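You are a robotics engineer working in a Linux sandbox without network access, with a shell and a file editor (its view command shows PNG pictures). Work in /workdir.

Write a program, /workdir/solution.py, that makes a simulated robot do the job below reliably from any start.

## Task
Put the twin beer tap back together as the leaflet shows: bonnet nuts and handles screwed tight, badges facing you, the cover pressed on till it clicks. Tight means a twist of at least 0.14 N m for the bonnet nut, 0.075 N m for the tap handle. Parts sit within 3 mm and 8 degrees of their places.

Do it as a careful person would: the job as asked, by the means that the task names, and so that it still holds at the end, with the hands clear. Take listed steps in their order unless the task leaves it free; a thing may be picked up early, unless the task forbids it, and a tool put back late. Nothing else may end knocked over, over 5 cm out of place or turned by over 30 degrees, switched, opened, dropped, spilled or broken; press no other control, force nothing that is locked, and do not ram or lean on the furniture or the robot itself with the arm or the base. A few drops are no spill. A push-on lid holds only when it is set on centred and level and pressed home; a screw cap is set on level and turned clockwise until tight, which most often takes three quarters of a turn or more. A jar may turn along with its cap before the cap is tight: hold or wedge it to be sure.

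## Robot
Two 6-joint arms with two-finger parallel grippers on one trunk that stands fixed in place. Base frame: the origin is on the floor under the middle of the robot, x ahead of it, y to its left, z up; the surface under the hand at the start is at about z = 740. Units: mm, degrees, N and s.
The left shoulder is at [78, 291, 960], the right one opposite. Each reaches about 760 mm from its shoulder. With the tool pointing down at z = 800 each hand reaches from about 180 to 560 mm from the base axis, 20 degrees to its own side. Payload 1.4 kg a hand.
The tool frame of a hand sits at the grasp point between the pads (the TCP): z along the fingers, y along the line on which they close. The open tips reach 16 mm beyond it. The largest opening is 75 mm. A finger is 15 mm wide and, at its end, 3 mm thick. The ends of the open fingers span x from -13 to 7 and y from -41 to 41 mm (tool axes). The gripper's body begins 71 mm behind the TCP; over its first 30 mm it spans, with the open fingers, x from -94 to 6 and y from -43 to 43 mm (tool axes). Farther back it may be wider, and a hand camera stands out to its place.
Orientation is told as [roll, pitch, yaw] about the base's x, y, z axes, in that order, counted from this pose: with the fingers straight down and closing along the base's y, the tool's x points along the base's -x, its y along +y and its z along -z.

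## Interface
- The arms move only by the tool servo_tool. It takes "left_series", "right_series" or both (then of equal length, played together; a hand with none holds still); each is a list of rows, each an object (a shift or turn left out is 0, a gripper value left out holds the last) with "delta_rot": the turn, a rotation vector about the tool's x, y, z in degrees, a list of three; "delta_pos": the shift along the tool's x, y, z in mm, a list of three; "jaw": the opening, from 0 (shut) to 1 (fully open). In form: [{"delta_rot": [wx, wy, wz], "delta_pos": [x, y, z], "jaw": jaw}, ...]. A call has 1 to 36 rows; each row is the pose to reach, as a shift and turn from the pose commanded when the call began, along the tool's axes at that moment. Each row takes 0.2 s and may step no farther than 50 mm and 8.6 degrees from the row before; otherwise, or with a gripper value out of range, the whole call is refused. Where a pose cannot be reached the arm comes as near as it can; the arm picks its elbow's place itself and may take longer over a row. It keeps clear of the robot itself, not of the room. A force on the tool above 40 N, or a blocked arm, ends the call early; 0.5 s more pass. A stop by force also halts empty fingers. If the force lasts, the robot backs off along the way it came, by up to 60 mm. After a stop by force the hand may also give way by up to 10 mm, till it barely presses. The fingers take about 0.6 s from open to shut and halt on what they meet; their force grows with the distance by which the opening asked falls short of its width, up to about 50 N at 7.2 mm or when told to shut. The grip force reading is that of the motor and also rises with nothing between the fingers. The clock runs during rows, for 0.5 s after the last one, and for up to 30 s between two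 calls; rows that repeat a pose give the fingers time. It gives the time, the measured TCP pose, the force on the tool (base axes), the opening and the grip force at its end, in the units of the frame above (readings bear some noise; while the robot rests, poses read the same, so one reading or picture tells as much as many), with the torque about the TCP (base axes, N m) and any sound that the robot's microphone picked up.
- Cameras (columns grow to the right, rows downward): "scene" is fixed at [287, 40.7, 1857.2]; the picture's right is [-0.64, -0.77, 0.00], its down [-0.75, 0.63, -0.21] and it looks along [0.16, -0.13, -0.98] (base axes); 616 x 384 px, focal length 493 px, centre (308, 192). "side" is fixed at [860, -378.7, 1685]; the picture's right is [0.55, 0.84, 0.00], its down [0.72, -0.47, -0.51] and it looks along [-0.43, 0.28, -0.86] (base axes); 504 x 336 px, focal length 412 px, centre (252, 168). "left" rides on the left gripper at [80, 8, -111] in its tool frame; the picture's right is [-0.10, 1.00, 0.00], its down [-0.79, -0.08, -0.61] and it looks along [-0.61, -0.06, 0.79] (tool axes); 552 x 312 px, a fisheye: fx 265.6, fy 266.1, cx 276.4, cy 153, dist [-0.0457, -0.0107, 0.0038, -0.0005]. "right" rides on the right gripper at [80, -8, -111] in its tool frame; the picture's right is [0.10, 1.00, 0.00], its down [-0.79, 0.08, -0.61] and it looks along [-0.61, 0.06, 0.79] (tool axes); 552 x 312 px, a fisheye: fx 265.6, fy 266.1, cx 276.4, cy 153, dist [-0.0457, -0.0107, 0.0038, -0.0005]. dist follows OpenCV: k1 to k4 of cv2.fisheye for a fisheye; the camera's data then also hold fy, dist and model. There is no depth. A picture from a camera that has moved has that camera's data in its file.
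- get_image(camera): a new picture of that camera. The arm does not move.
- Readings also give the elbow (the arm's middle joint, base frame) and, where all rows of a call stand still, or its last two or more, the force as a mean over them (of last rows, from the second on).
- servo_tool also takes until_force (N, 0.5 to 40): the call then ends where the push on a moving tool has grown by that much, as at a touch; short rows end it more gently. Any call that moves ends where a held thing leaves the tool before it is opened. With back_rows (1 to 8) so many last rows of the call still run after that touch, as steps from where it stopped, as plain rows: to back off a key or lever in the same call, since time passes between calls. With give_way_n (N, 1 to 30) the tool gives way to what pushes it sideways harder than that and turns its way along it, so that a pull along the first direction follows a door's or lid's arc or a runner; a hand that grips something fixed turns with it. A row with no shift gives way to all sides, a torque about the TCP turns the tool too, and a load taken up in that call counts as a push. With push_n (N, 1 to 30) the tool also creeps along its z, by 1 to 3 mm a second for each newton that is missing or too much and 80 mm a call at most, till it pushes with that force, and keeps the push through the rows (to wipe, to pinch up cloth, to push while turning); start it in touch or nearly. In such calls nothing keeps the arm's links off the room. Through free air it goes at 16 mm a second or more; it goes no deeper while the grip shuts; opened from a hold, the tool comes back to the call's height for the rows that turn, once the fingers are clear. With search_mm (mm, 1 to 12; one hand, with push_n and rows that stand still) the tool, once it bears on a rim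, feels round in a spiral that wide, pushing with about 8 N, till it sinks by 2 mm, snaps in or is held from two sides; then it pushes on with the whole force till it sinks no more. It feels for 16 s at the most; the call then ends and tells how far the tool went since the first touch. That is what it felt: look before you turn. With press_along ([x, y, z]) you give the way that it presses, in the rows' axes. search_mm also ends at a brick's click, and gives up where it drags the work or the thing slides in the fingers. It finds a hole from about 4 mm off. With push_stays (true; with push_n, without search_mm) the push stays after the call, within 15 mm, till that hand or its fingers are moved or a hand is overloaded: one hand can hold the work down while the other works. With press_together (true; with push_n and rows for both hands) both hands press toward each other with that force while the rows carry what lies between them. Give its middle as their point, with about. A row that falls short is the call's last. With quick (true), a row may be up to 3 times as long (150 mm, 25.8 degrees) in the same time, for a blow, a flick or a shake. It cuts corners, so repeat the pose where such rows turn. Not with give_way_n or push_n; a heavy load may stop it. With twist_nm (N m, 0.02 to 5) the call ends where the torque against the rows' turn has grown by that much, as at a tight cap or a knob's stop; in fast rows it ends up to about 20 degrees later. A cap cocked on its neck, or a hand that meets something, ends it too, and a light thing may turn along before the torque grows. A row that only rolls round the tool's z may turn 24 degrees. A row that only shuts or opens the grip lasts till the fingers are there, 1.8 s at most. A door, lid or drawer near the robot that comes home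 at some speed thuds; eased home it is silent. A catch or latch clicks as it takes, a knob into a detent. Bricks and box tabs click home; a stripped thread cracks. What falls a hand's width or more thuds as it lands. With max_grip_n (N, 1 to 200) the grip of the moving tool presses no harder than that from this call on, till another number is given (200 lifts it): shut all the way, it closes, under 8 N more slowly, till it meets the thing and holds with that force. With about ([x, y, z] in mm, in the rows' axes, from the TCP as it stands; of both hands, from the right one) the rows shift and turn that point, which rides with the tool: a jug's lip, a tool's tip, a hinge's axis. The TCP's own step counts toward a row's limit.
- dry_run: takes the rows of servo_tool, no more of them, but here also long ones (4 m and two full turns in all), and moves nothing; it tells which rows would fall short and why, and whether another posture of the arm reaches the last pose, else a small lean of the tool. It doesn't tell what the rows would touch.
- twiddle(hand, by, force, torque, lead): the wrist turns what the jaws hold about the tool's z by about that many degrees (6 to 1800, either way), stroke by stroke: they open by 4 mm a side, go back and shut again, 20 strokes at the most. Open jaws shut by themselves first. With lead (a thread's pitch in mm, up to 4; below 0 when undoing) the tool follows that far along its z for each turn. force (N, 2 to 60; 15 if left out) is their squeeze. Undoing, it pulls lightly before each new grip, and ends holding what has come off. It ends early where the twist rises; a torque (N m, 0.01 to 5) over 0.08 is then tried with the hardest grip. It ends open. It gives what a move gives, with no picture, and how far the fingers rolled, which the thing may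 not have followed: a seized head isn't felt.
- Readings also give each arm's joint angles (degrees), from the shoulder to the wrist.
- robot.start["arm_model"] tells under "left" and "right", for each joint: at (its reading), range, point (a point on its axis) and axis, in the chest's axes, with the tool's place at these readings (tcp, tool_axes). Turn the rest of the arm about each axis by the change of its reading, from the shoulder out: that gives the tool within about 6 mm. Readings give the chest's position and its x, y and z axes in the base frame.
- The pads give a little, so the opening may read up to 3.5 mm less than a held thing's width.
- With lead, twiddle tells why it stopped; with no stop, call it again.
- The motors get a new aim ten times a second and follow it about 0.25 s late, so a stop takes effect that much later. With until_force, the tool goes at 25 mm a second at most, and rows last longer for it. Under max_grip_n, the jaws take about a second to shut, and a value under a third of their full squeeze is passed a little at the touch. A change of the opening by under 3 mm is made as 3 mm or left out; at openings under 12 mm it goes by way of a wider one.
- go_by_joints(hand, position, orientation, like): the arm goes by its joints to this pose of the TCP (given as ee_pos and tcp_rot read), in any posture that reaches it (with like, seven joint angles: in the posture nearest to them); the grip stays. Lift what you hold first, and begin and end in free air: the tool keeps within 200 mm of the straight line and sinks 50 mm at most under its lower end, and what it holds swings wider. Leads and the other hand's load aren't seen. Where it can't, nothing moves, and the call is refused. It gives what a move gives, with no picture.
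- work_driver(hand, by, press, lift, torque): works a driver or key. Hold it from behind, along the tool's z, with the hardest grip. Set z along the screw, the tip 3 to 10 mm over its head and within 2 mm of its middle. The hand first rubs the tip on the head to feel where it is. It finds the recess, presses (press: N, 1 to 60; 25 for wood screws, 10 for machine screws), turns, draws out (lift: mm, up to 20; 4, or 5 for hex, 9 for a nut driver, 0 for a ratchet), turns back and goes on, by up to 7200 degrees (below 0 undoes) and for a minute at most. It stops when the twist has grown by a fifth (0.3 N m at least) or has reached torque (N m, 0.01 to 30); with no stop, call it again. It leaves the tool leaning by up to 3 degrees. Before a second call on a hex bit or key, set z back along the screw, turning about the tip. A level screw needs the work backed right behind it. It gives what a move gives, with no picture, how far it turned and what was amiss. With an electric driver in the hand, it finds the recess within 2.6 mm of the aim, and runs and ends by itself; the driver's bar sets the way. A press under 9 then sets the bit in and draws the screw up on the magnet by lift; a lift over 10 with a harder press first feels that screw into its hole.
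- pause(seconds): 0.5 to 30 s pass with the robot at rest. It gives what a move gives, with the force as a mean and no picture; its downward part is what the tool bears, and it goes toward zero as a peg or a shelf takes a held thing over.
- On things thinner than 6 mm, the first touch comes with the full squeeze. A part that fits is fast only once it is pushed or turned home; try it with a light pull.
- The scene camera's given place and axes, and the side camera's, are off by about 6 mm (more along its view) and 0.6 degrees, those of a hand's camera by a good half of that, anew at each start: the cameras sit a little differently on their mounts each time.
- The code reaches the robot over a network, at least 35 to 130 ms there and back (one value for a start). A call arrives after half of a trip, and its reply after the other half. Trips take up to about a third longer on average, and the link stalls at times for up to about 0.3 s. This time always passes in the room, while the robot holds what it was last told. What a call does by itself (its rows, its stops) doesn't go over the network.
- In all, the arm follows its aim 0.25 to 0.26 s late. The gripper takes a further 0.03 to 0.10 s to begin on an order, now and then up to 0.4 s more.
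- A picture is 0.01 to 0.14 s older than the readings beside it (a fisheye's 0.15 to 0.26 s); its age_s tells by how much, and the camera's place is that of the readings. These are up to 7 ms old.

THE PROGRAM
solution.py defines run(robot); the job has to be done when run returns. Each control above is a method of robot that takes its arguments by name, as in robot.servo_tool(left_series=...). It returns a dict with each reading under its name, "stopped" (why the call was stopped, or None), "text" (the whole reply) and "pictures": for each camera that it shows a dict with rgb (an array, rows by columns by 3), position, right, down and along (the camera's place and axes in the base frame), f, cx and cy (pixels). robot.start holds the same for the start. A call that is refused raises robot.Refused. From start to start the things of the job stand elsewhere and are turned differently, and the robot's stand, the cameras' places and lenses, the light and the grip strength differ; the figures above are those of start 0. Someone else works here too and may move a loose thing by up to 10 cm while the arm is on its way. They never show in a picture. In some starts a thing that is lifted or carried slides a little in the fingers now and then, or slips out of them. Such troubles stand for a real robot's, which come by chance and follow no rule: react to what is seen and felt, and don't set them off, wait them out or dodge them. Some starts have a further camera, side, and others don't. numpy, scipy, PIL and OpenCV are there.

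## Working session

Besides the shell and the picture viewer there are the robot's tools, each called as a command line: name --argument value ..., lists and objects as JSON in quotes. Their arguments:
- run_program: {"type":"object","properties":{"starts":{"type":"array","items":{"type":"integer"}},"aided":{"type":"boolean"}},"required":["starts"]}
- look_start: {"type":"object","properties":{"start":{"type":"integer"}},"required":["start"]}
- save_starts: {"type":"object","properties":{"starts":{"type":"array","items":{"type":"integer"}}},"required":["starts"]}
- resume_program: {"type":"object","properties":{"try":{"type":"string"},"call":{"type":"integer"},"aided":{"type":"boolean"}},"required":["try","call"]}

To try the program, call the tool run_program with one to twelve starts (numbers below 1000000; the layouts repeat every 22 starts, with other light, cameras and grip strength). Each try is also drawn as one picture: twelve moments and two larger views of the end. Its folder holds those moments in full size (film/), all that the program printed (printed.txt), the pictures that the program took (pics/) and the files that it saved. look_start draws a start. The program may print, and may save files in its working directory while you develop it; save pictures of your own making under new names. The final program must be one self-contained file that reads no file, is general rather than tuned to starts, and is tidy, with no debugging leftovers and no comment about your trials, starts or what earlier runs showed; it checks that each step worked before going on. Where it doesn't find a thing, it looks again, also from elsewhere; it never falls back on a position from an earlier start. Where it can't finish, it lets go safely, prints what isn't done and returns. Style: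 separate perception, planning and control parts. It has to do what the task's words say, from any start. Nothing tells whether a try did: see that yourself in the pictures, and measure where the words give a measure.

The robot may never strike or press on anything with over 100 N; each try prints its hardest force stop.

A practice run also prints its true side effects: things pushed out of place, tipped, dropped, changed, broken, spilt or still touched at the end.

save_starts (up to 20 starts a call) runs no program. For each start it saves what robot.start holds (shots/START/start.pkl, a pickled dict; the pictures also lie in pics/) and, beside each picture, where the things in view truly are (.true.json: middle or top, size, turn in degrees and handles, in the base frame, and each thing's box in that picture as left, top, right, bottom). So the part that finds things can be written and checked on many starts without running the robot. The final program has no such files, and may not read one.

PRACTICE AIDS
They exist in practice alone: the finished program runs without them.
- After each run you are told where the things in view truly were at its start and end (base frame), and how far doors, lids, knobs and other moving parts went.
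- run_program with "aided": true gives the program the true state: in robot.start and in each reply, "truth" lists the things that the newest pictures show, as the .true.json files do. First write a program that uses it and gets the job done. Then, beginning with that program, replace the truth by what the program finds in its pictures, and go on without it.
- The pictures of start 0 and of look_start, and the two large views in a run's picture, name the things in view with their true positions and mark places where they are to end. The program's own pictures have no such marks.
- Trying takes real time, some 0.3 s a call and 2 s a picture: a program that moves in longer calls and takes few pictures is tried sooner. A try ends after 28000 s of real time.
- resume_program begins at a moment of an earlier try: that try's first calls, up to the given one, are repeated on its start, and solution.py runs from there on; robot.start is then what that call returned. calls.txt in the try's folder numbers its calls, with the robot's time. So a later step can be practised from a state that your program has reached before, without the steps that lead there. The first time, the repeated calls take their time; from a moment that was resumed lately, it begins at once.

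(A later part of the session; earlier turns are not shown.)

View /workdir/v/a.png

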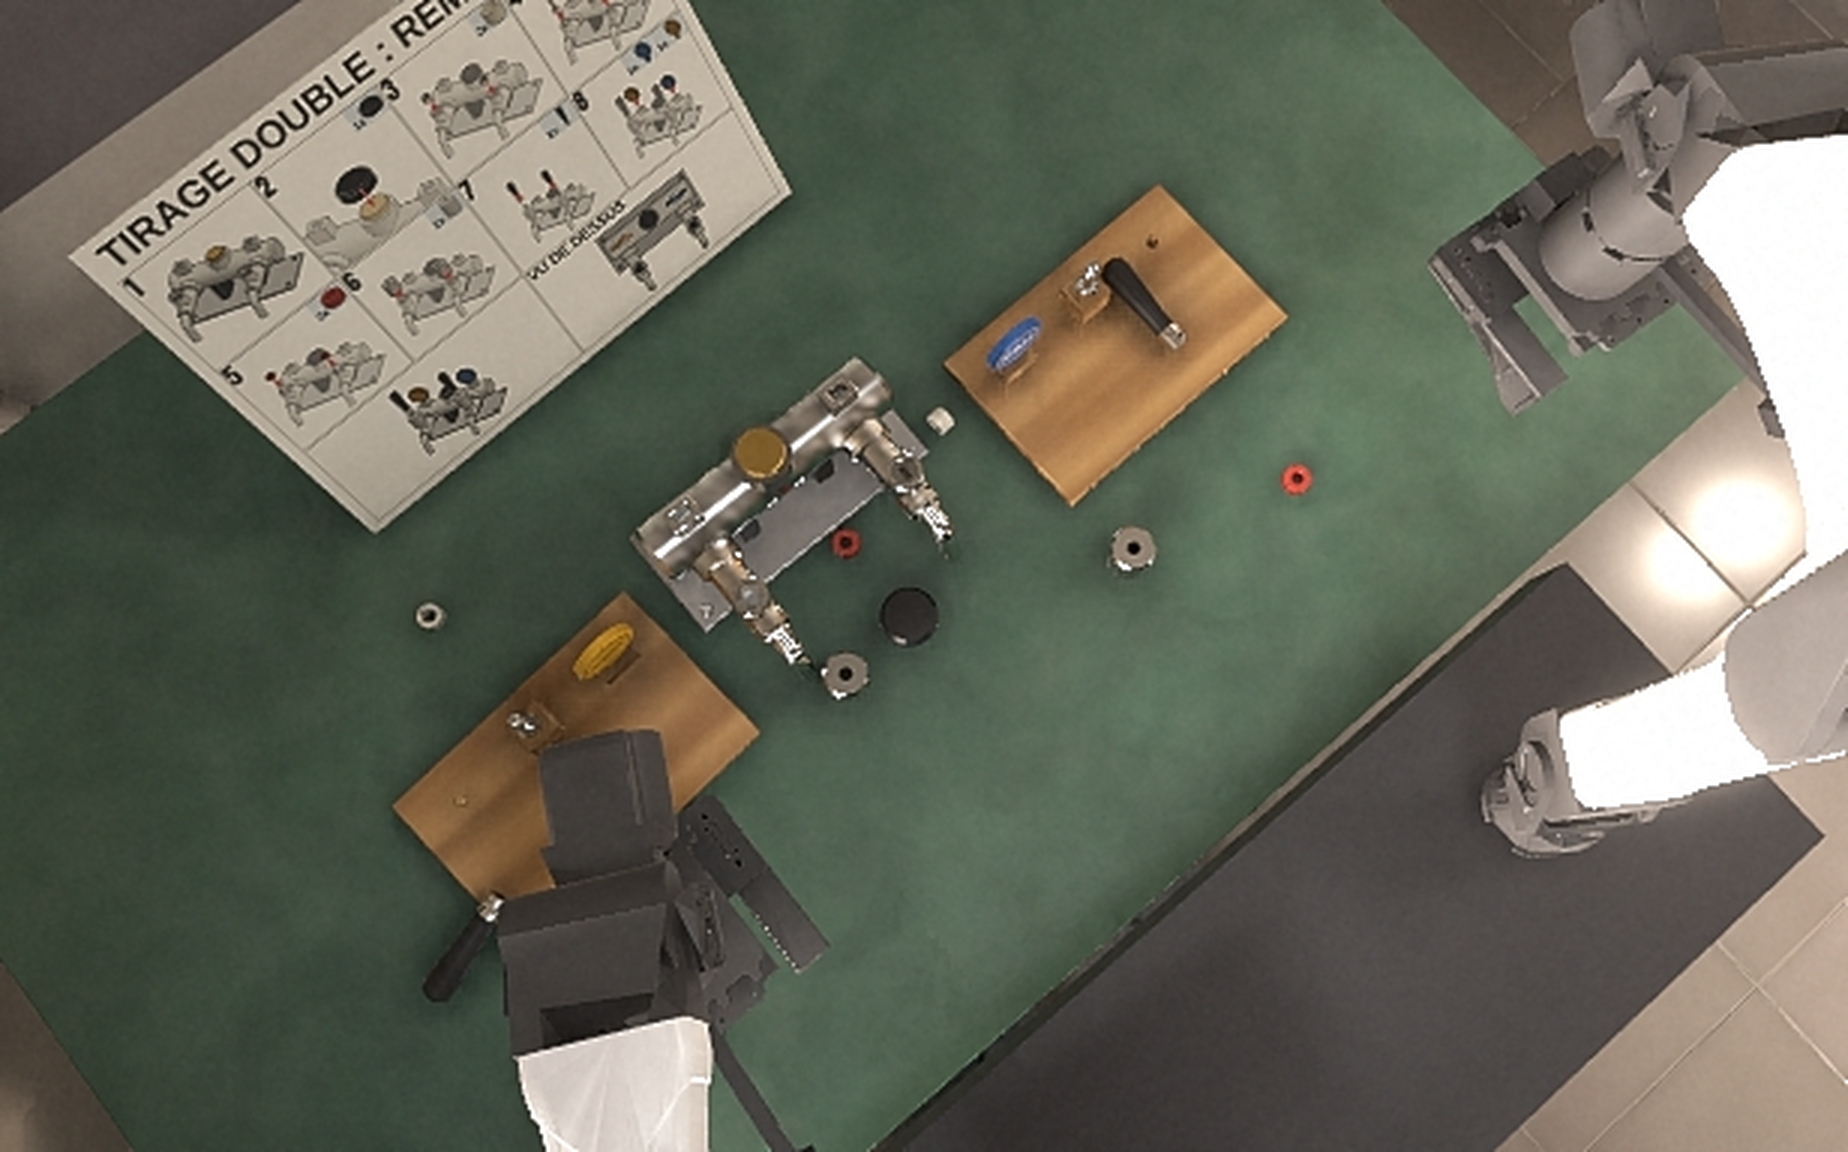

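```bash
cd /workdir; python3 -c "
from PIL import Image
for k in range(0,20,6):
    W=Image.new('RGB',(616*3,384*2))
    for i in range(6):
        if k+i<20:
            im=Image.open(f'shots/{k+i}/pics/000_scene.png'); print(k+i,im.size); W.paste(im,((i%3)*616,(i//3)*384))
    W.save(f'v/m{k}.png')
"
python3 - <<'E'
import json,glob,pickle
for s in range(20):
    T={}
    for f in glob.glob(f'shots/{s}/pics/*.true.json'):
        for t in json.load(open(f))['things']:
            T[(t['name'],tuple(t['centre']))]=t
    d=pickle.load(open(f'shots/{s}/start.pkl','rb'))
    print('---',s,d['left_ee_pos'],d['right_ee_pos'],d['chest position'],list(d['pictures']), d['pictures']['scene']['position'])
    for k in sorted(T): 
        t=T[k]; print('  ',t['name'],t['centre'],t['size'],t['yaw'],t['tilt'],t['foot_top_z'],{a:b for a,b in t.items() if a not in('name','centre','size','yaw','tilt','foot_top_z','box')} or '')
E
```

```text
0 (616, 384)
1 (616, 384)
2 (616, 384)
3 (616, 384)
4 (616, 384)
5 (616, 384)
6 (616, 384)
7 (616, 384)
8 (616, 384)
9 (616, 384)
10 (616, 384)
11 (616, 384)
12 (616, 384)
13 (616, 384)
14 (616, 384)
15 (616, 384)
16 (616, 384)
17 (616, 384)
18 (616, 384)
19 (616, 384)
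--- 0 [295.0, 160.3, 1002.3] [266.6, -451.4, 1001.1] [-0.0, 0.1, 959.9] ['scene', 'right', 'left', 'side'] [ 287.    40.7 1857.2]
   ball lever [542.0, -339.0, 788.0] [18.0, 18.0, 72.0] -89.0 0 [752.0, 824.0] 
   ball lever [547.0, 189.0, 788.0] [18.0, 18.0, 72.0] -85.0 0 [752.0, 824.0] 
   beer badge [553.0, 114.0, 783.0] [50.0, 8.0, 67.0] -85.0 0 [750.0, 817.0] 
   bonnet nut [366.0, -233.0, 757.0] [34.0, 34.0, 35.0] 152.0 0 [740.0, 775.0] 
   bonnet nut [431.0, -10.0, 757.0] [34.0, 34.0, 35.0] -172.0 0 [740.0, 775.0] 
   friction ring [329.0, -373.0, 744.0] [21.0, 21.0, 9.0] -37.0 0 [740.0, 749.0] 
   friction ring [512.0, -75.0, 744.0] [21.0, 21.0, 9.0] -126.0 0 [740.0, 749.0] 
   manifold cover [438.0, -75.0, 747.0] [44.0, 44.0, 14.0] -50.0 0 [740.0, 754.0] 
   parts board [502.0, -340.0, 759.0] [230.0, 150.0, 38.0] -89.0 0 [740.0, 778.0] 
   parts board [507.0, 186.0, 759.0] [230.0, 150.0, 38.0] -85.0 0 [740.0, 778.0] 
   seat ring [540.0, -192.0, 749.0] [18.0, 18.0, 12.0] 3.0 90 [738.0, 760.0] 
   seat ring [669.0, 201.0, 746.0] [18.0, 18.0, 12.0] -77.0 0 [740.0, 752.0] 
   tap handle [456.0, 322.0, 755.0] [24.0, 24.0, 86.0] 47.0 97 [736.0, 775.0] 
   tap handle [508.0, -372.0, 761.0] [24.0, 24.0, 86.0] 179.0 87 [746.0, 775.0] 
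   water badge [540.0, -264.0, 783.0] [50.0, 8.0, 67.0] -89.0 0 [750.0, 817.0] 
--- 1 [258.9, 91.5, 1028.8] [244.5, -481.4, 1001.4] [0.3, 0.2, 960.0] ['scene', 'right', 'left', 'side'] [ 249.  -239.2 1783.9]
   ball lever [448.0, -271.0, 788.0] [18.0, 18.0, 72.0] -97.0 0 [752.0, 824.0] 
   ball lever [509.0, 276.0, 788.0] [18.0, 18.0, 72.0] -90.0 0 [752.0, 824.0] 
   beer badge [509.0, 201.0, 783.0] [50.0, 8.0, 67.0] -90.0 0 [750.0, 817.0] 
   bonnet nut [315.0, 61.0, 757.0] [34.0, 34.0, 35.0] -160.0 0 [740.0, 775.0] 
   bonnet nut [408.0, -184.0, 767.0] [34.0, 34.0, 35.0] 87.0 0 [750.0, 785.0] 
   friction ring [481.0, -337.0, 751.0] [21.0, 21.0, 9.0] 155.0 48 [738.0, 763.0] 
   friction ring [570.0, 47.0, 750.0] [21.0, 21.0, 9.0] -111.0 0 [746.0, 755.0] 
   manifold cover [241.0, 0.0, 747.0] [44.0, 44.0, 14.0] 32.0 0 [740.0, 754.0] 
   parts board [408.0, -266.0, 759.0] [230.0, 150.0, 38.0] -97.0 0 [740.0, 778.0] 
   parts board [469.0, 276.0, 759.0] [230.0, 150.0, 38.0] -90.0 0 [740.0, 778.0] 
   seat ring [370.0, -96.0, 746.0] [18.0, 18.0, 12.0] 100.0 0 [740.0, 752.0] 
   seat ring [390.0, -431.0, 746.0] [18.0, 18.0, 12.0] -55.0 0 [740.0, 752.0] 
   tap handle [382.0, 6.0, 751.0] [24.0, 24.0, 86.0] 96.0 87 [732.0, 769.0] 
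   tap handle [587.0, -322.0, 751.0] [24.0, 24.0, 86.0] -73.0 87 [736.0, 765.0] 
   water badge [457.0, -197.0, 783.0] [50.0, 8.0, 67.0] -97.0 0 [750.0, 817.0] 
--- 2 [287.8, 170.8, 1026.7] [261.3, -82.2, 1002.2] [-0.0, 0.0, 960.0] ['scene', 'right', 'left', 'side'] [ 583.4 -158.2 1779.3]
   ball lever [464.0, -308.0, 788.0] [18.0, 18.0, 72.0] -104.0 0 [752.0, 824.0] 
   ball lever [599.0, 245.0, 788.0] [18.0, 18.0, 72.0] -95.0 0 [752.0, 824.0] 
   beer badge [592.0, 170.0, 783.0] [50.0, 8.0, 67.0] -95.0 0 [750.0, 817.0] 
   bonnet nut [327.0, -313.0, 762.0] [34.0, 34.0, 35.0] 86.0 21 [739.0, 786.0] 
   bonnet nut [406.0, 371.0, 757.0] [34.0, 34.0, 35.0] -97.0 0 [740.0, 775.0] 
   friction ring [359.0, 289.0, 744.0] [21.0, 21.0, 9.0] -177.0 0 [740.0, 749.0] 
   friction ring [401.0, 109.0, 744.0] [21.0, 21.0, 9.0] -117.0 0 [740.0, 749.0] 
   manifold cover [392.0, -22.0, 747.0] [44.0, 44.0, 14.0] 158.0 0 [740.0, 754.0] 
   parts board [425.0, -299.0, 759.0] [230.0, 150.0, 38.0] -104.0 0 [740.0, 778.0] 
   parts board [559.0, 248.0, 759.0] [230.0, 150.0, 38.0] -95.0 0 [740.0, 778.0] 
   seat ring [296.0, -50.0, 746.0] [18.0, 18.0, 12.0] -62.0 0 [740.0, 752.0] 
   seat ring [327.0, 49.0, 746.0] [18.0, 18.0, 12.0] 167.0 0 [740.0, 752.0] 
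   tap handle [500.0, 196.0, 761.0] [24.0, 24.0, 86.0] -106.0 87 [746.0, 775.0] 
   tap handle [610.0, -159.0, 751.0] [24.0, 24.0, 86.0] 173.0 87 [732.0, 770.0] 
   water badge [482.0, -236.0, 783.0] [50.0, 8.0, 67.0] -104.0 0 [750.0, 817.0] 
--- 3 [337.7, 252.7, 1002.3] [258.4, -89.4, 1002.5] [-0.1, 0.1, 959.9] ['scene', 'right', 'left', 'side'] [ 213.6  -86.9 1787.8]
   ball lever [417.0, -335.0, 788.0] [18.0, 18.0, 72.0] -115.0 0 [752.0, 824.0] 
   ball lever [498.0, 267.0, 788.0] [18.0, 18.0, 72.0] -91.0 0 [752.0, 824.0] 
   beer badge [496.0, 192.0, 783.0] [50.0, 8.0, 67.0] -91.0 0 [750.0, 817.0] 
   bonnet nut [365.0, 105.0, 757.0] [34.0, 34.0, 35.0] 31.0 0 [740.0, 775.0] 
   bonnet nut [407.0, -107.0, 757.0] [34.0, 34.0, 35.0] -2.0 0 [740.0, 775.0] 
   friction ring [347.0, 169.0, 744.0] [21.0, 21.0, 9.0] 82.0 0 [740.0, 749.0] 
   friction ring [586.0, -77.0, 744.0] [21.0, 21.0, 9.0] 100.0 0 [740.0, 749.0] 
   manifold cover [262.0, -84.0, 747.0] [44.0, 44.0, 14.0] -165.0 0 [740.0, 754.0] 
   parts board [381.0, -317.0, 759.0] [230.0, 150.0, 38.0] -115.0 0 [740.0, 778.0] 
   parts board [458.0, 267.0, 759.0] [230.0, 150.0, 38.0] -91.0 0 [740.0, 778.0] 
   seat ring [327.0, 22.0, 746.0] [18.0, 18.0, 12.0] 138.0 0 [740.0, 752.0] 
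   seat ring [608.0, 162.0, 746.0] [18.0, 18.0, 12.0] 105.0 0 [740.0, 752.0] 
   tap handle [301.0, -265.0, 756.0] [24.0, 24.0, 86.0] -140.0 98 [735.0, 778.0] 
   tap handle [303.0, 207.0, 751.0] [24.0, 24.0, 86.0] -25.0 87 [736.0, 765.0] 
   water badge [450.0, -267.0, 783.0] [50.0, 8.0, 67.0] -115.0 0 [750.0, 817.0] 
--- 4 [269.3, 325.5, 1022.4] [398.9, -298.9, 884.8] [0.1, -0.2, 959.8] ['scene', 'right', 'left', 'side'] [ 539.2  178.2 1889.1]
   ball lever [297.0, 541.0, 788.0] [18.0, 18.0, 72.0] -77.0 0 [752.0, 824.0] 
   ball lever [691.0, 216.0, 788.0] [18.0, 18.0, 72.0] -52.0 0 [752.0, 824.0] 
   beer badge [313.0, 468.0, 783.0] [50.0, 8.0, 67.0] -77.0 0 [750.0, 817.0] 
   bonnet nut [222.0, 611.0, 767.0] [34.0, 34.0, 35.0] -99.0 0 [750.0, 785.0] 
   bonnet nut [581.0, 274.0, 767.0] [34.0, 34.0, 35.0] -59.0 0 [750.0, 785.0] 
   friction ring [189.0, 243.0, 744.0] [21.0, 21.0, 9.0] -117.0 0 [740.0, 749.0] 
   friction ring [366.0, 258.0, 744.0] [21.0, 21.0, 9.0] -81.0 0 [740.0, 749.0] 
   manifold cover [392.0, 182.0, 747.0] [44.0, 44.0, 14.0] -54.0 0 [740.0, 754.0] 
   parts board [257.0, 532.0, 759.0] [230.0, 150.0, 38.0] -77.0 0 [740.0, 778.0] 
   seat ring [249.0, 481.0, 756.0] [18.0, 18.0, 12.0] -26.0 0 [750.0, 762.0] 
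   seat ring [561.0, 73.0, 746.0] [18.0, 18.0, 12.0] 150.0 0 [740.0, 752.0] 
   tap handle [363.0, 447.0, 751.0] [24.0, 24.0, 86.0] -25.0 88 [737.0, 765.0] 
   tap handle [511.0, 41.0, 751.0] [24.0, 24.0, 86.0] -101.0 87 [736.0, 765.0] 
   water badge [645.0, 275.0, 783.0] [50.0, 8.0, 67.0] -52.0 0 [750.0, 817.0] 
--- 5 [274.5, 438.4, 1000.8] [243.0, -481.6, 1002.3] [0.1, -0.1, 960.2] ['scene', 'right', 'left', 'side'] [  98.3   62.3 1830.7]
   ball lever [403.0, -386.0, 788.0] [18.0, 18.0, 72.0] -64.0 0 [752.0, 824.0] 
   ball lever [575.0, 172.0, 788.0] [18.0, 18.0, 72.0] -73.0 0 [752.0, 824.0] 
   beer badge [597.0, 100.0, 783.0] [50.0, 8.0, 67.0] -73.0 0 [750.0, 817.0] 
   bonnet nut [340.0, -40.0, 757.0] [34.0, 34.0, 35.0] -28.0 0 [740.0, 775.0] 
   bonnet nut [401.0, -495.0, 767.0] [34.0, 34.0, 35.0] -153.0 0 [750.0, 785.0] 
   friction ring [636.0, -259.0, 744.0] [21.0, 21.0, 9.0] -69.0 0 [740.0, 749.0] 
   friction ring [643.0, 62.0, 749.0] [21.0, 21.0, 9.0] -100.0 31 [738.0, 760.0] 
   manifold cover [423.0, -132.0, 747.0] [44.0, 44.0, 14.0] 10.0 0 [740.0, 754.0] 
   parts board [367.0, -403.0, 759.0] [230.0, 150.0, 38.0] -64.0 0 [740.0, 778.0] 
   seat ring [346.0, -180.0, 746.0] [18.0, 18.0, 12.0] -101.0 0 [740.0, 752.0] 
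   seat ring [524.0, -241.0, 746.0] [18.0, 18.0, 12.0] -74.0 0 [740.0, 752.0] 
   tap handle [469.0, 293.0, 751.0] [24.0, 24.0, 86.0] 108.0 87 [733.0, 768.0] 
   tap handle [569.0, -233.0, 756.0] [24.0, 24.0, 86.0] -78.0 97 [736.0, 775.0] 
   water badge [370.0, -318.0, 783.0] [50.0, 8.0, 67.0] -64.0 0 [750.0, 817.0] 
--- 6 [280.5, 181.1, 1002.3] [276.4, -445.5, 1001.4] [0.2, -0.0, 960.2] ['scene', 'right', 'left', 'side'] [ 234.9 -222.7 1786.1]
   ball lever [463.0, 233.0, 788.0] [18.0, 18.0, 72.0] -63.0 0 [752.0, 824.0] 
   ball lever [587.0, -325.0, 788.0] [18.0, 18.0, 72.0] -90.0 0 [752.0, 824.0] 
   beer badge [497.0, 167.0, 783.0] [50.0, 8.0, 67.0] -63.0 0 [750.0, 817.0] 
   bonnet nut [513.0, -179.0, 756.0] [34.0, 34.0, 35.0] -8.0 90 [736.0, 777.0] 
   bonnet nut [528.0, -33.0, 757.0] [34.0, 34.0, 35.0] 47.0 0 [740.0, 775.0] 
   friction ring [384.0, -11.0, 744.0] [21.0, 21.0, 9.0] 25.0 0 [740.0, 749.0] 
   friction ring [473.0, -79.0, 744.0] [21.0, 21.0, 9.0] 169.0 0 [740.0, 749.0] 
   manifold cover [364.0, -214.0, 747.0] [44.0, 44.0, 14.0] -128.0 0 [740.0, 754.0] 
   parts board [427.0, 215.0, 759.0] [230.0, 150.0, 38.0] -63.0 0 [740.0, 778.0] 
   parts board [547.0, -325.0, 759.0] [230.0, 150.0, 38.0] -90.0 0 [740.0, 778.0] 
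   seat ring [436.0, -456.0, 746.0] [18.0, 18.0, 12.0] 15.0 0 [740.0, 752.0] 
   seat ring [456.0, 319.0, 756.0] [18.0, 18.0, 12.0] 29.0 0 [750.0, 762.0] 
   tap handle [465.0, 132.0, 760.0] [24.0, 24.0, 86.0] 98.0 87 [746.0, 774.0] 
   tap handle [675.0, -304.0, 751.0] [24.0, 24.0, 86.0] -157.0 87 [736.0, 765.0] 
   water badge [587.0, -250.0, 783.0] [50.0, 8.0, 67.0] -90.0 0 [750.0, 817.0] 
--- 7 [282.5, 429.7, 1000.4] [300.1, -147.0, 1002.2] [-0.1, -0.1, 960.1] ['scene', 'right', 'left', 'side'] [ 235.2  -50.9 1983.3]
   ball lever [523.0, 123.0, 788.0] [18.0, 18.0, 72.0] -96.0 0 [752.0, 824.0] 
   ball lever [537.0, -425.0, 788.0] [18.0, 18.0, 72.0] -90.0 0 [752.0, 824.0] 
   beer badge [514.0, 49.0, 783.0] [50.0, 8.0, 67.0] -96.0 0 [750.0, 817.0] 
   bonnet nut [509.0, 185.0, 767.0] [34.0, 34.0, 35.0] -128.0 0 [750.0, 785.0] 
   bonnet nut [681.0, -534.0, 757.0] [34.0, 34.0, 35.0] -133.0 0 [740.0, 775.0] 
   friction ring [618.0, -358.0, 744.0] [21.0, 21.0, 9.0] 148.0 0 [740.0, 749.0] 
   friction ring [716.0, 6.0, 744.0] [21.0, 21.0, 9.0] 164.0 0 [740.0, 749.0] 
   manifold cover [454.0, -194.0, 747.0] [44.0, 44.0, 14.0] 18.0 0 [740.0, 754.0] 
   parts board [483.0, 128.0, 759.0] [230.0, 150.0, 38.0] -96.0 0 [740.0, 778.0] 
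   parts board [497.0, -425.0, 759.0] [230.0, 150.0, 38.0] -90.0 0 [740.0, 778.0] 
   seat ring [303.0, 132.0, 746.0] [18.0, 18.0, 12.0] 115.0 0 [740.0, 752.0] 
   seat ring [325.0, -523.0, 746.0] [18.0, 18.0, 12.0] -125.0 0 [740.0, 752.0] 
   tap handle [371.0, -435.0, 751.0] [24.0, 24.0, 86.0] 30.0 87 [732.0, 769.0] 
   tap handle [629.0, 82.0, 751.0] [24.0, 24.0, 86.0] 76.0 87 [733.0, 768.0] 
   water badge [537.0, -350.0, 783.0] [50.0, 8.0, 67.0] -90.0 0 [750.0, 817.0] 
--- 8 [255.6, 98.8, 1030.5] [282.8, -177.0, 1002.4] [0.0, -0.1, 960.1] ['scene', 'right', 'left', 'side'] [ 217.3 -347.9 1762. ]
   ball lever [464.0, -388.0, 788.0] [18.0, 18.0, 72.0] -90.0 0 [752.0, 824.0] 
   ball lever [485.0, 177.0, 788.0] [18.0, 18.0, 72.0] -87.0 0 [752.0, 824.0] 
   beer badge [488.0, 102.0, 783.0] [50.0, 8.0, 67.0] -87.0 0 [750.0, 817.0] 
   bonnet nut [216.0, -329.0, 757.0] [34.0, 34.0, 35.0] 118.0 0 [740.0, 775.0] 
   bonnet nut [309.0, 24.0, 757.0] [34.0, 34.0, 35.0] -73.0 0 [740.0, 775.0] 
   friction ring [413.0, -122.0, 744.0] [21.0, 21.0, 9.0] 148.0 0 [740.0, 749.0] 
   friction ring [561.0, -283.0, 744.0] [21.0, 21.0, 9.0] -113.0 0 [740.0, 749.0] 
   manifold cover [262.0, -225.0, 747.0] [44.0, 44.0, 14.0] 79.0 0 [740.0, 754.0] 
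   parts board [424.0, -388.0, 759.0] [230.0, 150.0, 38.0] -90.0 0 [740.0, 778.0] 
   parts board [445.0, 175.0, 759.0] [230.0, 150.0, 38.0] -87.0 0 [740.0, 778.0] 
   seat ring [565.0, -363.0, 746.0] [18.0, 18.0, 12.0] 26.0 0 [740.0, 752.0] 
   seat ring [625.0, 151.0, 746.0] [18.0, 18.0, 12.0] -167.0 0 [740.0, 752.0] 
   tap handle [276.0, -166.0, 751.0] [24.0, 24.0, 86.0] -64.0 87 [736.0, 765.0] 
   tap handle [301.0, 126.0, 751.0] [24.0, 24.0, 86.0] -71.0 87 [736.0, 765.0] 
   water badge [464.0, -313.0, 783.0] [50.0, 8.0, 67.0] -90.0 0 [750.0, 817.0] 
--- 9 [321.1, 231.2, 1001.9] [282.2, -429.1, 1000.6] [0.1, 0.0, 960.0] ['scene', 'right', 'left', 'side'] [ 225.4 -352.3 1793.4]
   ball lever [456.0, 220.0, 788.0] [18.0, 18.0, 72.0] -85.0 0 [752.0, 824.0] 
   ball lever [537.0, -275.0, 788.0] [18.0, 18.0, 72.0] -90.0 0 [752.0, 824.0] 
   beer badge [462.0, 146.0, 783.0] [50.0, 8.0, 67.0] -85.0 0 [750.0, 817.0] 
   bonnet nut [544.0, 221.0, 757.0] [34.0, 34.0, 35.0] 155.0 0 [740.0, 775.0] 
   bonnet nut [653.0, -327.0, 757.0] [34.0, 34.0, 35.0] 28.0 0 [740.0, 775.0] 
   friction ring [472.0, 282.0, 754.0] [21.0, 21.0, 9.0] 9.0 0 [750.0, 759.0] 
   friction ring [653.0, -230.0, 744.0] [21.0, 21.0, 9.0] 69.0 0 [740.0, 749.0] 
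   manifold cover [385.0, 41.0, 747.0] [44.0, 44.0, 14.0] -131.0 0 [740.0, 754.0] 
   parts board [416.0, 217.0, 759.0] [230.0, 150.0, 38.0] -85.0 0 [740.0, 778.0] 
   parts board [497.0, -275.0, 759.0] [230.0, 150.0, 38.0] -90.0 0 [740.0, 778.0] 
   seat ring [361.0, 114.0, 756.0] [18.0, 18.0, 12.0] -138.0 0 [750.0, 762.0] 
   seat ring [391.0, -152.0, 746.0] [18.0, 18.0, 12.0] 114.0 0 [740.0, 752.0] 
   tap handle [332.0, 355.0, 755.0] [24.0, 24.0, 86.0] 43.0 95 [735.0, 774.0] 
   tap handle [369.0, -221.0, 751.0] [24.0, 24.0, 86.0] -159.0 87 [736.0, 765.0] 
   water badge [537.0, -200.0, 783.0] [50.0, 8.0, 67.0] -90.0 0 [750.0, 817.0] 
--- 10 [284.0, 175.4, 1002.1] [278.5, -435.6, 1001.9] [0.2, -0.0, 960.2] ['scene', 'right', 'left', 'side'] [  69.6 -294.7 2132.4]
   ball lever [440.0, -208.0, 788.0] [18.0, 18.0, 72.0] -101.0 0 [752.0, 824.0] 
   ball lever [626.0, 319.0, 788.0] [18.0, 18.0, 72.0] -76.0 0 [752.0, 824.0] 
   beer badge [644.0, 246.0, 783.0] [50.0, 8.0, 67.0] -76.0 0 [750.0, 817.0] 
   bonnet nut [320.0, 362.0, 757.0] [34.0, 34.0, 35.0] 176.0 0 [740.0, 775.0] 
   bonnet nut [518.0, -439.0, 757.0] [34.0, 34.0, 35.0] 35.0 0 [740.0, 775.0] 
   friction ring [413.0, 117.0, 744.0] [21.0, 21.0, 9.0] 10.0 0 [740.0, 749.0] 
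   friction ring [680.0, -336.0, 744.0] [21.0, 21.0, 9.0] -27.0 0 [740.0, 749.0] 
   manifold cover [282.0, 79.0, 747.0] [44.0, 44.0, 14.0] -115.0 0 [740.0, 754.0] 
   parts board [401.0, -200.0, 759.0] [230.0, 150.0, 38.0] -101.0 0 [740.0, 778.0] 
   parts board [587.0, 309.0, 759.0] [230.0, 150.0, 38.0] -76.0 0 [740.0, 778.0] 
   seat ring [459.0, 12.0, 746.0] [18.0, 18.0, 12.0] -42.0 0 [740.0, 752.0] 
   seat ring [511.0, 61.0, 749.0] [18.0, 18.0, 12.0] 62.0 90 [736.0, 761.0] 
   tap handle [423.0, -35.0, 751.0] [24.0, 24.0, 86.0] -108.0 87 [734.0, 767.0] 
   tap handle [565.0, 324.0, 761.0] [24.0, 24.0, 86.0] 149.0 87 [746.0, 775.0] 
   water badge [454.0, -134.0, 783.0] [50.0, 8.0, 67.0] -101.0 0 [750.0, 817.0] 
--- 11 [320.9, 230.4, 1002.2] [261.1, -84.0, 1002.2] [0.1, -0.1, 960.1] ['scene', 'right', 'left', 'side'] [ 536.7  -18.9 2166.6]
   ball lever [498.0, -330.0, 788.0] [18.0, 18.0, 72.0] -92.0 0 [752.0, 824.0] 
   ball lever [520.0, 224.0, 788.0] [18.0, 18.0, 72.0] -113.0 0 [752.0, 824.0] 
   beer badge [490.0, 155.0, 783.0] [50.0, 8.0, 67.0] -113.0 0 [750.0, 817.0] 
   bonnet nut [224.0, -95.0, 757.0] [34.0, 34.0, 35.0] 89.0 0 [740.0, 775.0] 
   bonnet nut [578.0, 62.0, 761.0] [34.0, 34.0, 35.0] -40.0 12 [739.0, 782.0] 
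   friction ring [350.0, -132.0, 744.0] [21.0, 21.0, 9.0] -11.0 0 [740.0, 749.0] 
   friction ring [481.0, -63.0, 750.0] [21.0, 21.0, 9.0] -75.0 0 [746.0, 755.0] 
   manifold cover [367.0, -37.0, 747.0] [44.0, 44.0, 14.0] 62.0 0 [740.0, 754.0] 
   parts board [458.0, -329.0, 759.0] [230.0, 150.0, 38.0] -92.0 0 [740.0, 778.0] 
   parts board [483.0, 239.0, 759.0] [230.0, 150.0, 38.0] -113.0 0 [740.0, 778.0] 
   seat ring [284.0, 123.0, 746.0] [18.0, 18.0, 12.0] 57.0 0 [740.0, 752.0] 
   seat ring [432.0, -215.0, 756.0] [18.0, 18.0, 12.0] 17.0 0 [750.0, 762.0] 
   tap handle [314.0, -381.0, 751.0] [24.0, 24.0, 86.0] -178.0 87 [736.0, 765.0] 
   tap handle [450.0, 287.0, 760.0] [24.0, 24.0, 86.0] 164.0 87 [746.0, 775.0] 
   water badge [501.0, -256.0, 783.0] [50.0, 8.0, 67.0] -92.0 0 [750.0, 817.0] 
--- 12 [281.9, 426.6, 1003.2] [232.3, -490.2, 1001.5] [0.1, 0.1, 960.1] ['scene', 'right', 'left', 'side'] [ 302.5 -152.6 1890.4]
   ball lever [495.0, 139.0, 788.0] [18.0, 18.0, 72.0] -81.0 0 [752.0, 824.0] 
   ball lever [526.0, -403.0, 788.0] [18.0, 18.0, 72.0] -86.0 0 [752.0, 824.0] 
   beer badge [506.0, 65.0, 783.0] [50.0, 8.0, 67.0] -81.0 0 [750.0, 817.0] 
   bonnet nut [607.0, 162.0, 757.0] [34.0, 34.0, 35.0] -152.0 0 [740.0, 775.0] 
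   bonnet nut [650.0, -355.0, 757.0] [34.0, 34.0, 35.0] -103.0 0 [740.0, 775.0] 
   friction ring [398.0, -257.0, 744.0] [21.0, 21.0, 9.0] 126.0 0 [740.0, 749.0] 
   friction ring [413.0, -58.0, 744.0] [21.0, 21.0, 9.0] -104.0 0 [740.0, 749.0] 
   manifold cover [292.0, -425.0, 747.0] [44.0, 44.0, 14.0] 84.0 0 [740.0, 754.0] 
   parts board [455.0, 133.0, 759.0] [230.0, 150.0, 38.0] -81.0 0 [740.0, 778.0] 
   parts board [487.0, -406.0, 759.0] [230.0, 150.0, 38.0] -86.0 0 [740.0, 778.0] 
   seat ring [428.0, -544.0, 749.0] [18.0, 18.0, 12.0] -180.0 90 [738.0, 760.0] 
   seat ring [691.0, 63.0, 746.0] [18.0, 18.0, 12.0] -140.0 0 [740.0, 752.0] 
   tap handle [408.0, 315.0, 751.0] [24.0, 24.0, 86.0] -92.0 87 [732.0, 769.0] 
   tap handle [621.0, -471.0, 751.0] [24.0, 24.0, 86.0] -168.0 87 [736.0, 765.0] 
   water badge [522.0, -329.0, 783.0] [50.0, 8.0, 67.0] -86.0 0 [750.0, 817.0] 
--- 13 [265.9, 61.6, 1002.5] [303.4, -251.8, 1002.5] [-0.1, -0.1, 960.0] ['scene', 'right', 'left', 'side'] [ 363.9   86.7 1750.8]
   ball lever [537.0, -425.0, 788.0] [18.0, 18.0, 72.0] -90.0 0 [752.0, 824.0] 
   ball lever [544.0, 125.0, 788.0] [18.0, 18.0, 72.0] -113.0 0 [752.0, 824.0] 
   beer badge [514.0, 56.0, 783.0] [50.0, 8.0, 67.0] -113.0 0 [750.0, 817.0] 
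   bonnet nut [362.0, 87.0, 756.0] [34.0, 34.0, 35.0] 65.0 90 [736.0, 777.0] 
   bonnet nut [610.0, -527.0, 757.0] [34.0, 34.0, 35.0] 54.0 0 [740.0, 775.0] 
   friction ring [351.0, -187.0, 744.0] [21.0, 21.0, 9.0] 137.0 0 [740.0, 749.0] 
   friction ring [437.0, -354.0, 754.0] [21.0, 21.0, 9.0] 66.0 0 [750.0, 759.0] 
   manifold cover [333.0, -315.0, 747.0] [44.0, 44.0, 14.0] 33.0 0 [740.0, 754.0] 
   parts board [497.0, -425.0, 759.0] [230.0, 150.0, 38.0] -90.0 0 [740.0, 778.0] 
   parts board [507.0, 140.0, 759.0] [230.0, 150.0, 38.0] -113.0 0 [740.0, 778.0] 
   seat ring [437.0, -134.0, 746.0] [18.0, 18.0, 12.0] 143.0 0 [740.0, 752.0] 
   seat ring [482.0, -32.0, 746.0] [18.0, 18.0, 12.0] 126.0 0 [740.0, 752.0] 
   tap handle [309.0, -219.0, 751.0] [24.0, 24.0, 86.0] 69.0 87 [736.0, 765.0] 
   tap handle [575.0, 69.0, 758.0] [24.0, 24.0, 86.0] -69.0 77 [735.0, 780.0] 
   water badge [537.0, -350.0, 783.0] [50.0, 8.0, 67.0] -90.0 0 [750.0, 817.0] 
--- 14 [270.1, 32.4, 1002.6] [296.0, -261.5, 1002.0] [0.0, -0.3, 960.0] ['scene', 'right', 'left', 'side'] [ 529.7 -231.  1826.5]
   ball lever [466.0, 127.0, 788.0] [18.0, 18.0, 72.0] -96.0 0 [752.0, 824.0] 
   ball lever [487.0, -425.0, 788.0] [18.0, 18.0, 72.0] -90.0 0 [752.0, 824.0] 
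   beer badge [458.0, 53.0, 783.0] [50.0, 8.0, 67.0] -96.0 0 [750.0, 817.0] 
   bonnet nut [316.0, -259.0, 757.0] [34.0, 34.0, 35.0] -87.0 0 [740.0, 775.0] 
   bonnet nut [404.0, 292.0, 757.0] [34.0, 34.0, 35.0] 10.0 90 [733.0, 781.0] 
   friction ring [545.0, 161.0, 744.0] [21.0, 21.0, 9.0] -12.0 0 [740.0, 749.0] 
   friction ring [550.0, -350.0, 744.0] [21.0, 21.0, 9.0] 7.0 0 [740.0, 749.0] 
   manifold cover [231.0, -374.0, 747.0] [44.0, 44.0, 14.0] 6.0 0 [740.0, 754.0] 
   parts board [426.0, 132.0, 759.0] [230.0, 150.0, 38.0] -96.0 0 [740.0, 778.0] 
   parts board [447.0, -425.0, 759.0] [230.0, 150.0, 38.0] -90.0 0 [740.0, 778.0] 
   seat ring [320.0, -161.0, 746.0] [18.0, 18.0, 12.0] 142.0 0 [740.0, 752.0] 
   seat ring [431.0, 256.0, 750.0] [18.0, 18.0, 12.0] -150.0 40 [737.0, 763.0] 
   tap handle [297.0, -1.0, 751.0] [24.0, 24.0, 86.0] -10.0 87 [734.0, 767.0] 
   tap handle [377.0, -507.0, 760.0] [24.0, 24.0, 86.0] 82.0 86 [743.0, 777.0] 
   water badge [487.0, -350.0, 783.0] [50.0, 8.0, 67.0] -90.0 0 [750.0, 817.0] 
--- 15 [230.4, 492.4, 1002.4] [284.6, -426.1, 999.7] [-0.0, -0.1, 960.1] ['scene', 'right', 'left', 'side'] [ 110.4  115.2 1831.2]
   ball lever [537.0, 305.0, 788.0] [18.0, 18.0, 72.0] -90.0 0 [752.0, 824.0] 
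   ball lever [620.0, -244.0, 788.0] [18.0, 18.0, 72.0] -72.0 0 [752.0, 824.0] 
   beer badge [537.0, 230.0, 783.0] [50.0, 8.0, 67.0] -90.0 0 [750.0, 817.0] 
   bonnet nut [314.0, -101.0, 757.0] [34.0, 34.0, 35.0] -14.0 0 [740.0, 775.0] 
   bonnet nut [333.0, 343.0, 757.0] [34.0, 34.0, 35.0] -1.0 0 [740.0, 775.0] 
   friction ring [499.0, 41.0, 744.0] [21.0, 21.0, 9.0] 21.0 0 [740.0, 749.0] 
   friction ring [555.0, -161.0, 754.0] [21.0, 21.0, 9.0] 125.0 0 [750.0, 759.0] 
   manifold cover [412.0, 54.0, 747.0] [44.0, 44.0, 14.0] -57.0 0 [740.0, 754.0] 
   parts board [497.0, 305.0, 759.0] [230.0, 150.0, 38.0] -90.0 0 [740.0, 778.0] 
   parts board [582.0, -257.0, 759.0] [230.0, 150.0, 38.0] -72.0 0 [740.0, 778.0] 
   seat ring [330.0, -381.0, 746.0] [18.0, 18.0, 12.0] 20.0 0 [740.0, 752.0] 
   seat ring [434.0, 162.0, 746.0] [18.0, 18.0, 12.0] 79.0 180 [740.0, 752.0] 
   tap handle [542.0, 175.0, 750.0] [24.0, 24.0, 86.0] 84.0 87 [732.0, 769.0] 
   tap handle [575.0, -212.0, 761.0] [24.0, 24.0, 86.0] 6.0 87 [746.0, 775.0] 
   water badge [596.0, -173.0, 783.0] [50.0, 8.0, 67.0] -72.0 0 [750.0, 817.0] 
--- 16 [275.9, 186.1, 1032.2] [270.3, -44.9, 1002.5] [-0.1, -0.0, 960.0] ['scene', 'right', 'left', 'side'] [ 580.5  163.6 2278.3]
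   ball lever [481.0, 229.0, 788.0] [18.0, 18.0, 72.0] -80.0 0 [752.0, 824.0] 
   ball lever [593.0, -298.0, 788.0] [18.0, 18.0, 72.0] -76.0 0 [752.0, 824.0] 
   beer badge [494.0, 155.0, 783.0] [50.0, 8.0, 67.0] -80.0 0 [750.0, 817.0] 
   bonnet nut [411.0, -266.0, 757.0] [34.0, 34.0, 35.0] 52.0 0 [740.0, 775.0] 
   bonnet nut [435.0, 59.0, 757.0] [34.0, 34.0, 35.0] -164.0 0 [740.0, 775.0] 
   friction ring [314.0, -376.0, 744.0] [21.0, 21.0, 9.0] 59.0 0 [740.0, 749.0] 
   friction ring [330.0, -59.0, 744.0] [21.0, 21.0, 9.0] -147.0 0 [740.0, 749.0] 
   manifold cover [276.0, 12.0, 747.0] [44.0, 44.0, 14.0] 40.0 0 [740.0, 754.0] 
   parts board [441.0, 222.0, 759.0] [230.0, 150.0, 38.0] -80.0 0 [740.0, 778.0] 
   seat ring [485.0, 421.0, 746.0] [18.0, 18.0, 12.0] -161.0 0 [740.0, 752.0] 
   seat ring [700.0, -410.0, 746.0] [18.0, 18.0, 12.0] 56.0 0 [740.0, 752.0] 
   tap handle [421.0, 290.0, 761.0] [24.0, 24.0, 86.0] -103.0 87 [746.0, 775.0] 
   tap handle [646.0, -394.0, 760.0] [24.0, 24.0, 86.0] 176.0 87 [743.0, 777.0] 
   water badge [574.0, -226.0, 783.0] [50.0, 8.0, 67.0] -76.0 0 [750.0, 817.0] 
--- 17 [284.2, 176.4, 1002.3] [268.8, -448.7, 1024.9] [0.1, -0.1, 960.1] ['scene', 'right', 'left', 'side'] [ 276.4  -64.  1789.5]
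   ball lever [488.0, 296.0, 788.0] [18.0, 18.0, 72.0] -69.0 0 [752.0, 824.0] 
   ball lever [535.0, -318.0, 788.0] [18.0, 18.0, 72.0] -88.0 0 [752.0, 824.0] 
   beer badge [515.0, 226.0, 783.0] [50.0, 8.0, 67.0] -69.0 0 [750.0, 817.0] 
   bonnet nut [367.0, 176.0, 757.0] [34.0, 34.0, 35.0] 100.0 90 [735.0, 779.0] 
   bonnet nut [504.0, -428.0, 767.0] [34.0, 34.0, 35.0] -10.0 0 [750.0, 785.0] 
   friction ring [434.0, -68.0, 744.0] [21.0, 21.0, 9.0] -23.0 0 [740.0, 749.0] 
   friction ring [543.0, -161.0, 744.0] [21.0, 21.0, 9.0] 154.0 0 [740.0, 749.0] 
   manifold cover [367.0, -46.0, 747.0] [44.0, 44.0, 14.0] -139.0 0 [740.0, 754.0] 
   parts board [450.0, 281.0, 759.0] [230.0, 150.0, 38.0] -69.0 0 [740.0, 778.0] 
   parts board [495.0, -319.0, 759.0] [230.0, 150.0, 38.0] -88.0 0 [740.0, 778.0] 
   seat ring [464.0, -22.0, 746.0] [18.0, 18.0, 12.0] -114.0 0 [740.0, 752.0] 
   seat ring [548.0, 99.0, 752.0] [18.0, 18.0, 12.0] 27.0 0 [746.0, 758.0] 
   tap handle [475.0, -292.0, 761.0] [24.0, 24.0, 86.0] 63.0 87 [746.0, 775.0] 
   tap handle [624.0, 202.0, 751.0] [24.0, 24.0, 86.0] -23.0 87 [732.0, 770.0] 
   water badge [532.0, -243.0, 783.0] [50.0, 8.0, 67.0] -88.0 0 [750.0, 817.0] 
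--- 18 [250.8, 106.8, 1024.6] [311.6, -122.0, 1002.4] [-0.1, -0.1, 960.0] ['scene', 'right', 'left', 'side'] [ 653.4 -236.7 1795.2]
   ball lever [471.0, -399.0, 788.0] [18.0, 18.0, 72.0] -61.0 0 [752.0, 824.0] 
   ball lever [540.0, 143.0, 788.0] [18.0, 18.0, 72.0] -82.0 0 [752.0, 824.0] 
   beer badge [551.0, 69.0, 783.0] [50.0, 8.0, 67.0] -82.0 0 [750.0, 817.0] 
   bonnet nut [393.0, -371.0, 767.0] [34.0, 34.0, 35.0] 133.0 0 [750.0, 785.0] 
   bonnet nut [429.0, -128.0, 757.0] [34.0, 34.0, 35.0] -6.0 0 [740.0, 775.0] 
   friction ring [490.0, 10.0, 750.0] [21.0, 21.0, 9.0] -169.0 90 [735.0, 765.0] 
   friction ring [570.0, -217.0, 750.0] [21.0, 21.0, 9.0] 154.0 0 [746.0, 755.0] 
   manifold cover [292.0, -123.0, 747.0] [44.0, 44.0, 14.0] -56.0 0 [740.0, 754.0] 
   parts board [436.0, -418.0, 759.0] [230.0, 150.0, 38.0] -61.0 0 [740.0, 778.0] 
   parts board [500.0, 138.0, 759.0] [230.0, 150.0, 38.0] -82.0 0 [740.0, 778.0] 
   seat ring [364.0, 112.0, 746.0] [18.0, 18.0, 12.0] -4.0 0 [740.0, 752.0] 
   seat ring [443.0, -195.0, 746.0] [18.0, 18.0, 12.0] 146.0 0 [740.0, 752.0] 
   tap handle [393.0, 341.0, 751.0] [24.0, 24.0, 86.0] 108.0 87 [734.0, 768.0] 
   tap handle [479.0, -282.0, 750.0] [24.0, 24.0, 86.0] 68.0 87 [735.0, 766.0] 
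   water badge [435.0, -333.0, 783.0] [50.0, 8.0, 67.0] -61.0 0 [750.0, 817.0] 
--- 19 [257.1, 90.1, 1002.6] [240.5, -484.8, 1002.1] [0.1, 0.1, 959.9] ['scene', 'right', 'left', 'side'] [ 290.8 -322.7 1781.5]
   ball lever [527.0, 144.0, 788.0] [18.0, 18.0, 72.0] -90.0 0 [752.0, 824.0] 
   ball lever [560.0, -399.0, 788.0] [18.0, 18.0, 72.0] -89.0 0 [752.0, 824.0] 
   beer badge [528.0, 69.0, 783.0] [50.0, 8.0, 67.0] -90.0 0 [750.0, 817.0] 
   bonnet nut [448.0, 116.0, 767.0] [34.0, 34.0, 35.0] 32.0 0 [750.0, 785.0] 
   bonnet nut [667.0, -289.0, 757.0] [34.0, 34.0, 35.0] 84.0 0 [740.0, 775.0] 
   friction ring [401.0, -229.0, 744.0] [21.0, 21.0, 9.0] 143.0 0 [740.0, 749.0] 
   friction ring [597.0, 49.0, 744.0] [21.0, 21.0, 9.0] -56.0 0 [740.0, 749.0] 
   manifold cover [312.0, -312.0, 747.0] [44.0, 44.0, 14.0] -112.0 0 [740.0, 754.0] 
   parts board [487.0, 144.0, 759.0] [230.0, 150.0, 38.0] -90.0 0 [740.0, 778.0] 
   parts board [520.0, -400.0, 759.0] [230.0, 150.0, 38.0] -89.0 0 [740.0, 778.0] 
   seat ring [393.0, 218.0, 749.0] [18.0, 18.0, 12.0] 95.0 90 [738.0, 760.0] 
   seat ring [542.0, -483.0, 756.0] [18.0, 18.0, 12.0] -48.0 0 [750.0, 762.0] 
   tap handle [340.0, 67.0, 751.0] [24.0, 24.0, 86.0] -116.0 87 [733.0, 769.0] 
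   tap handle [475.0, -418.0, 761.0] [24.0, 24.0, 86.0] 132.0 87 [746.0, 775.0] 
   water badge [558.0, -324.0, 783.0] [50.0, 8.0, 67.0] -89.0 0 [750.0, 817.0] 
```

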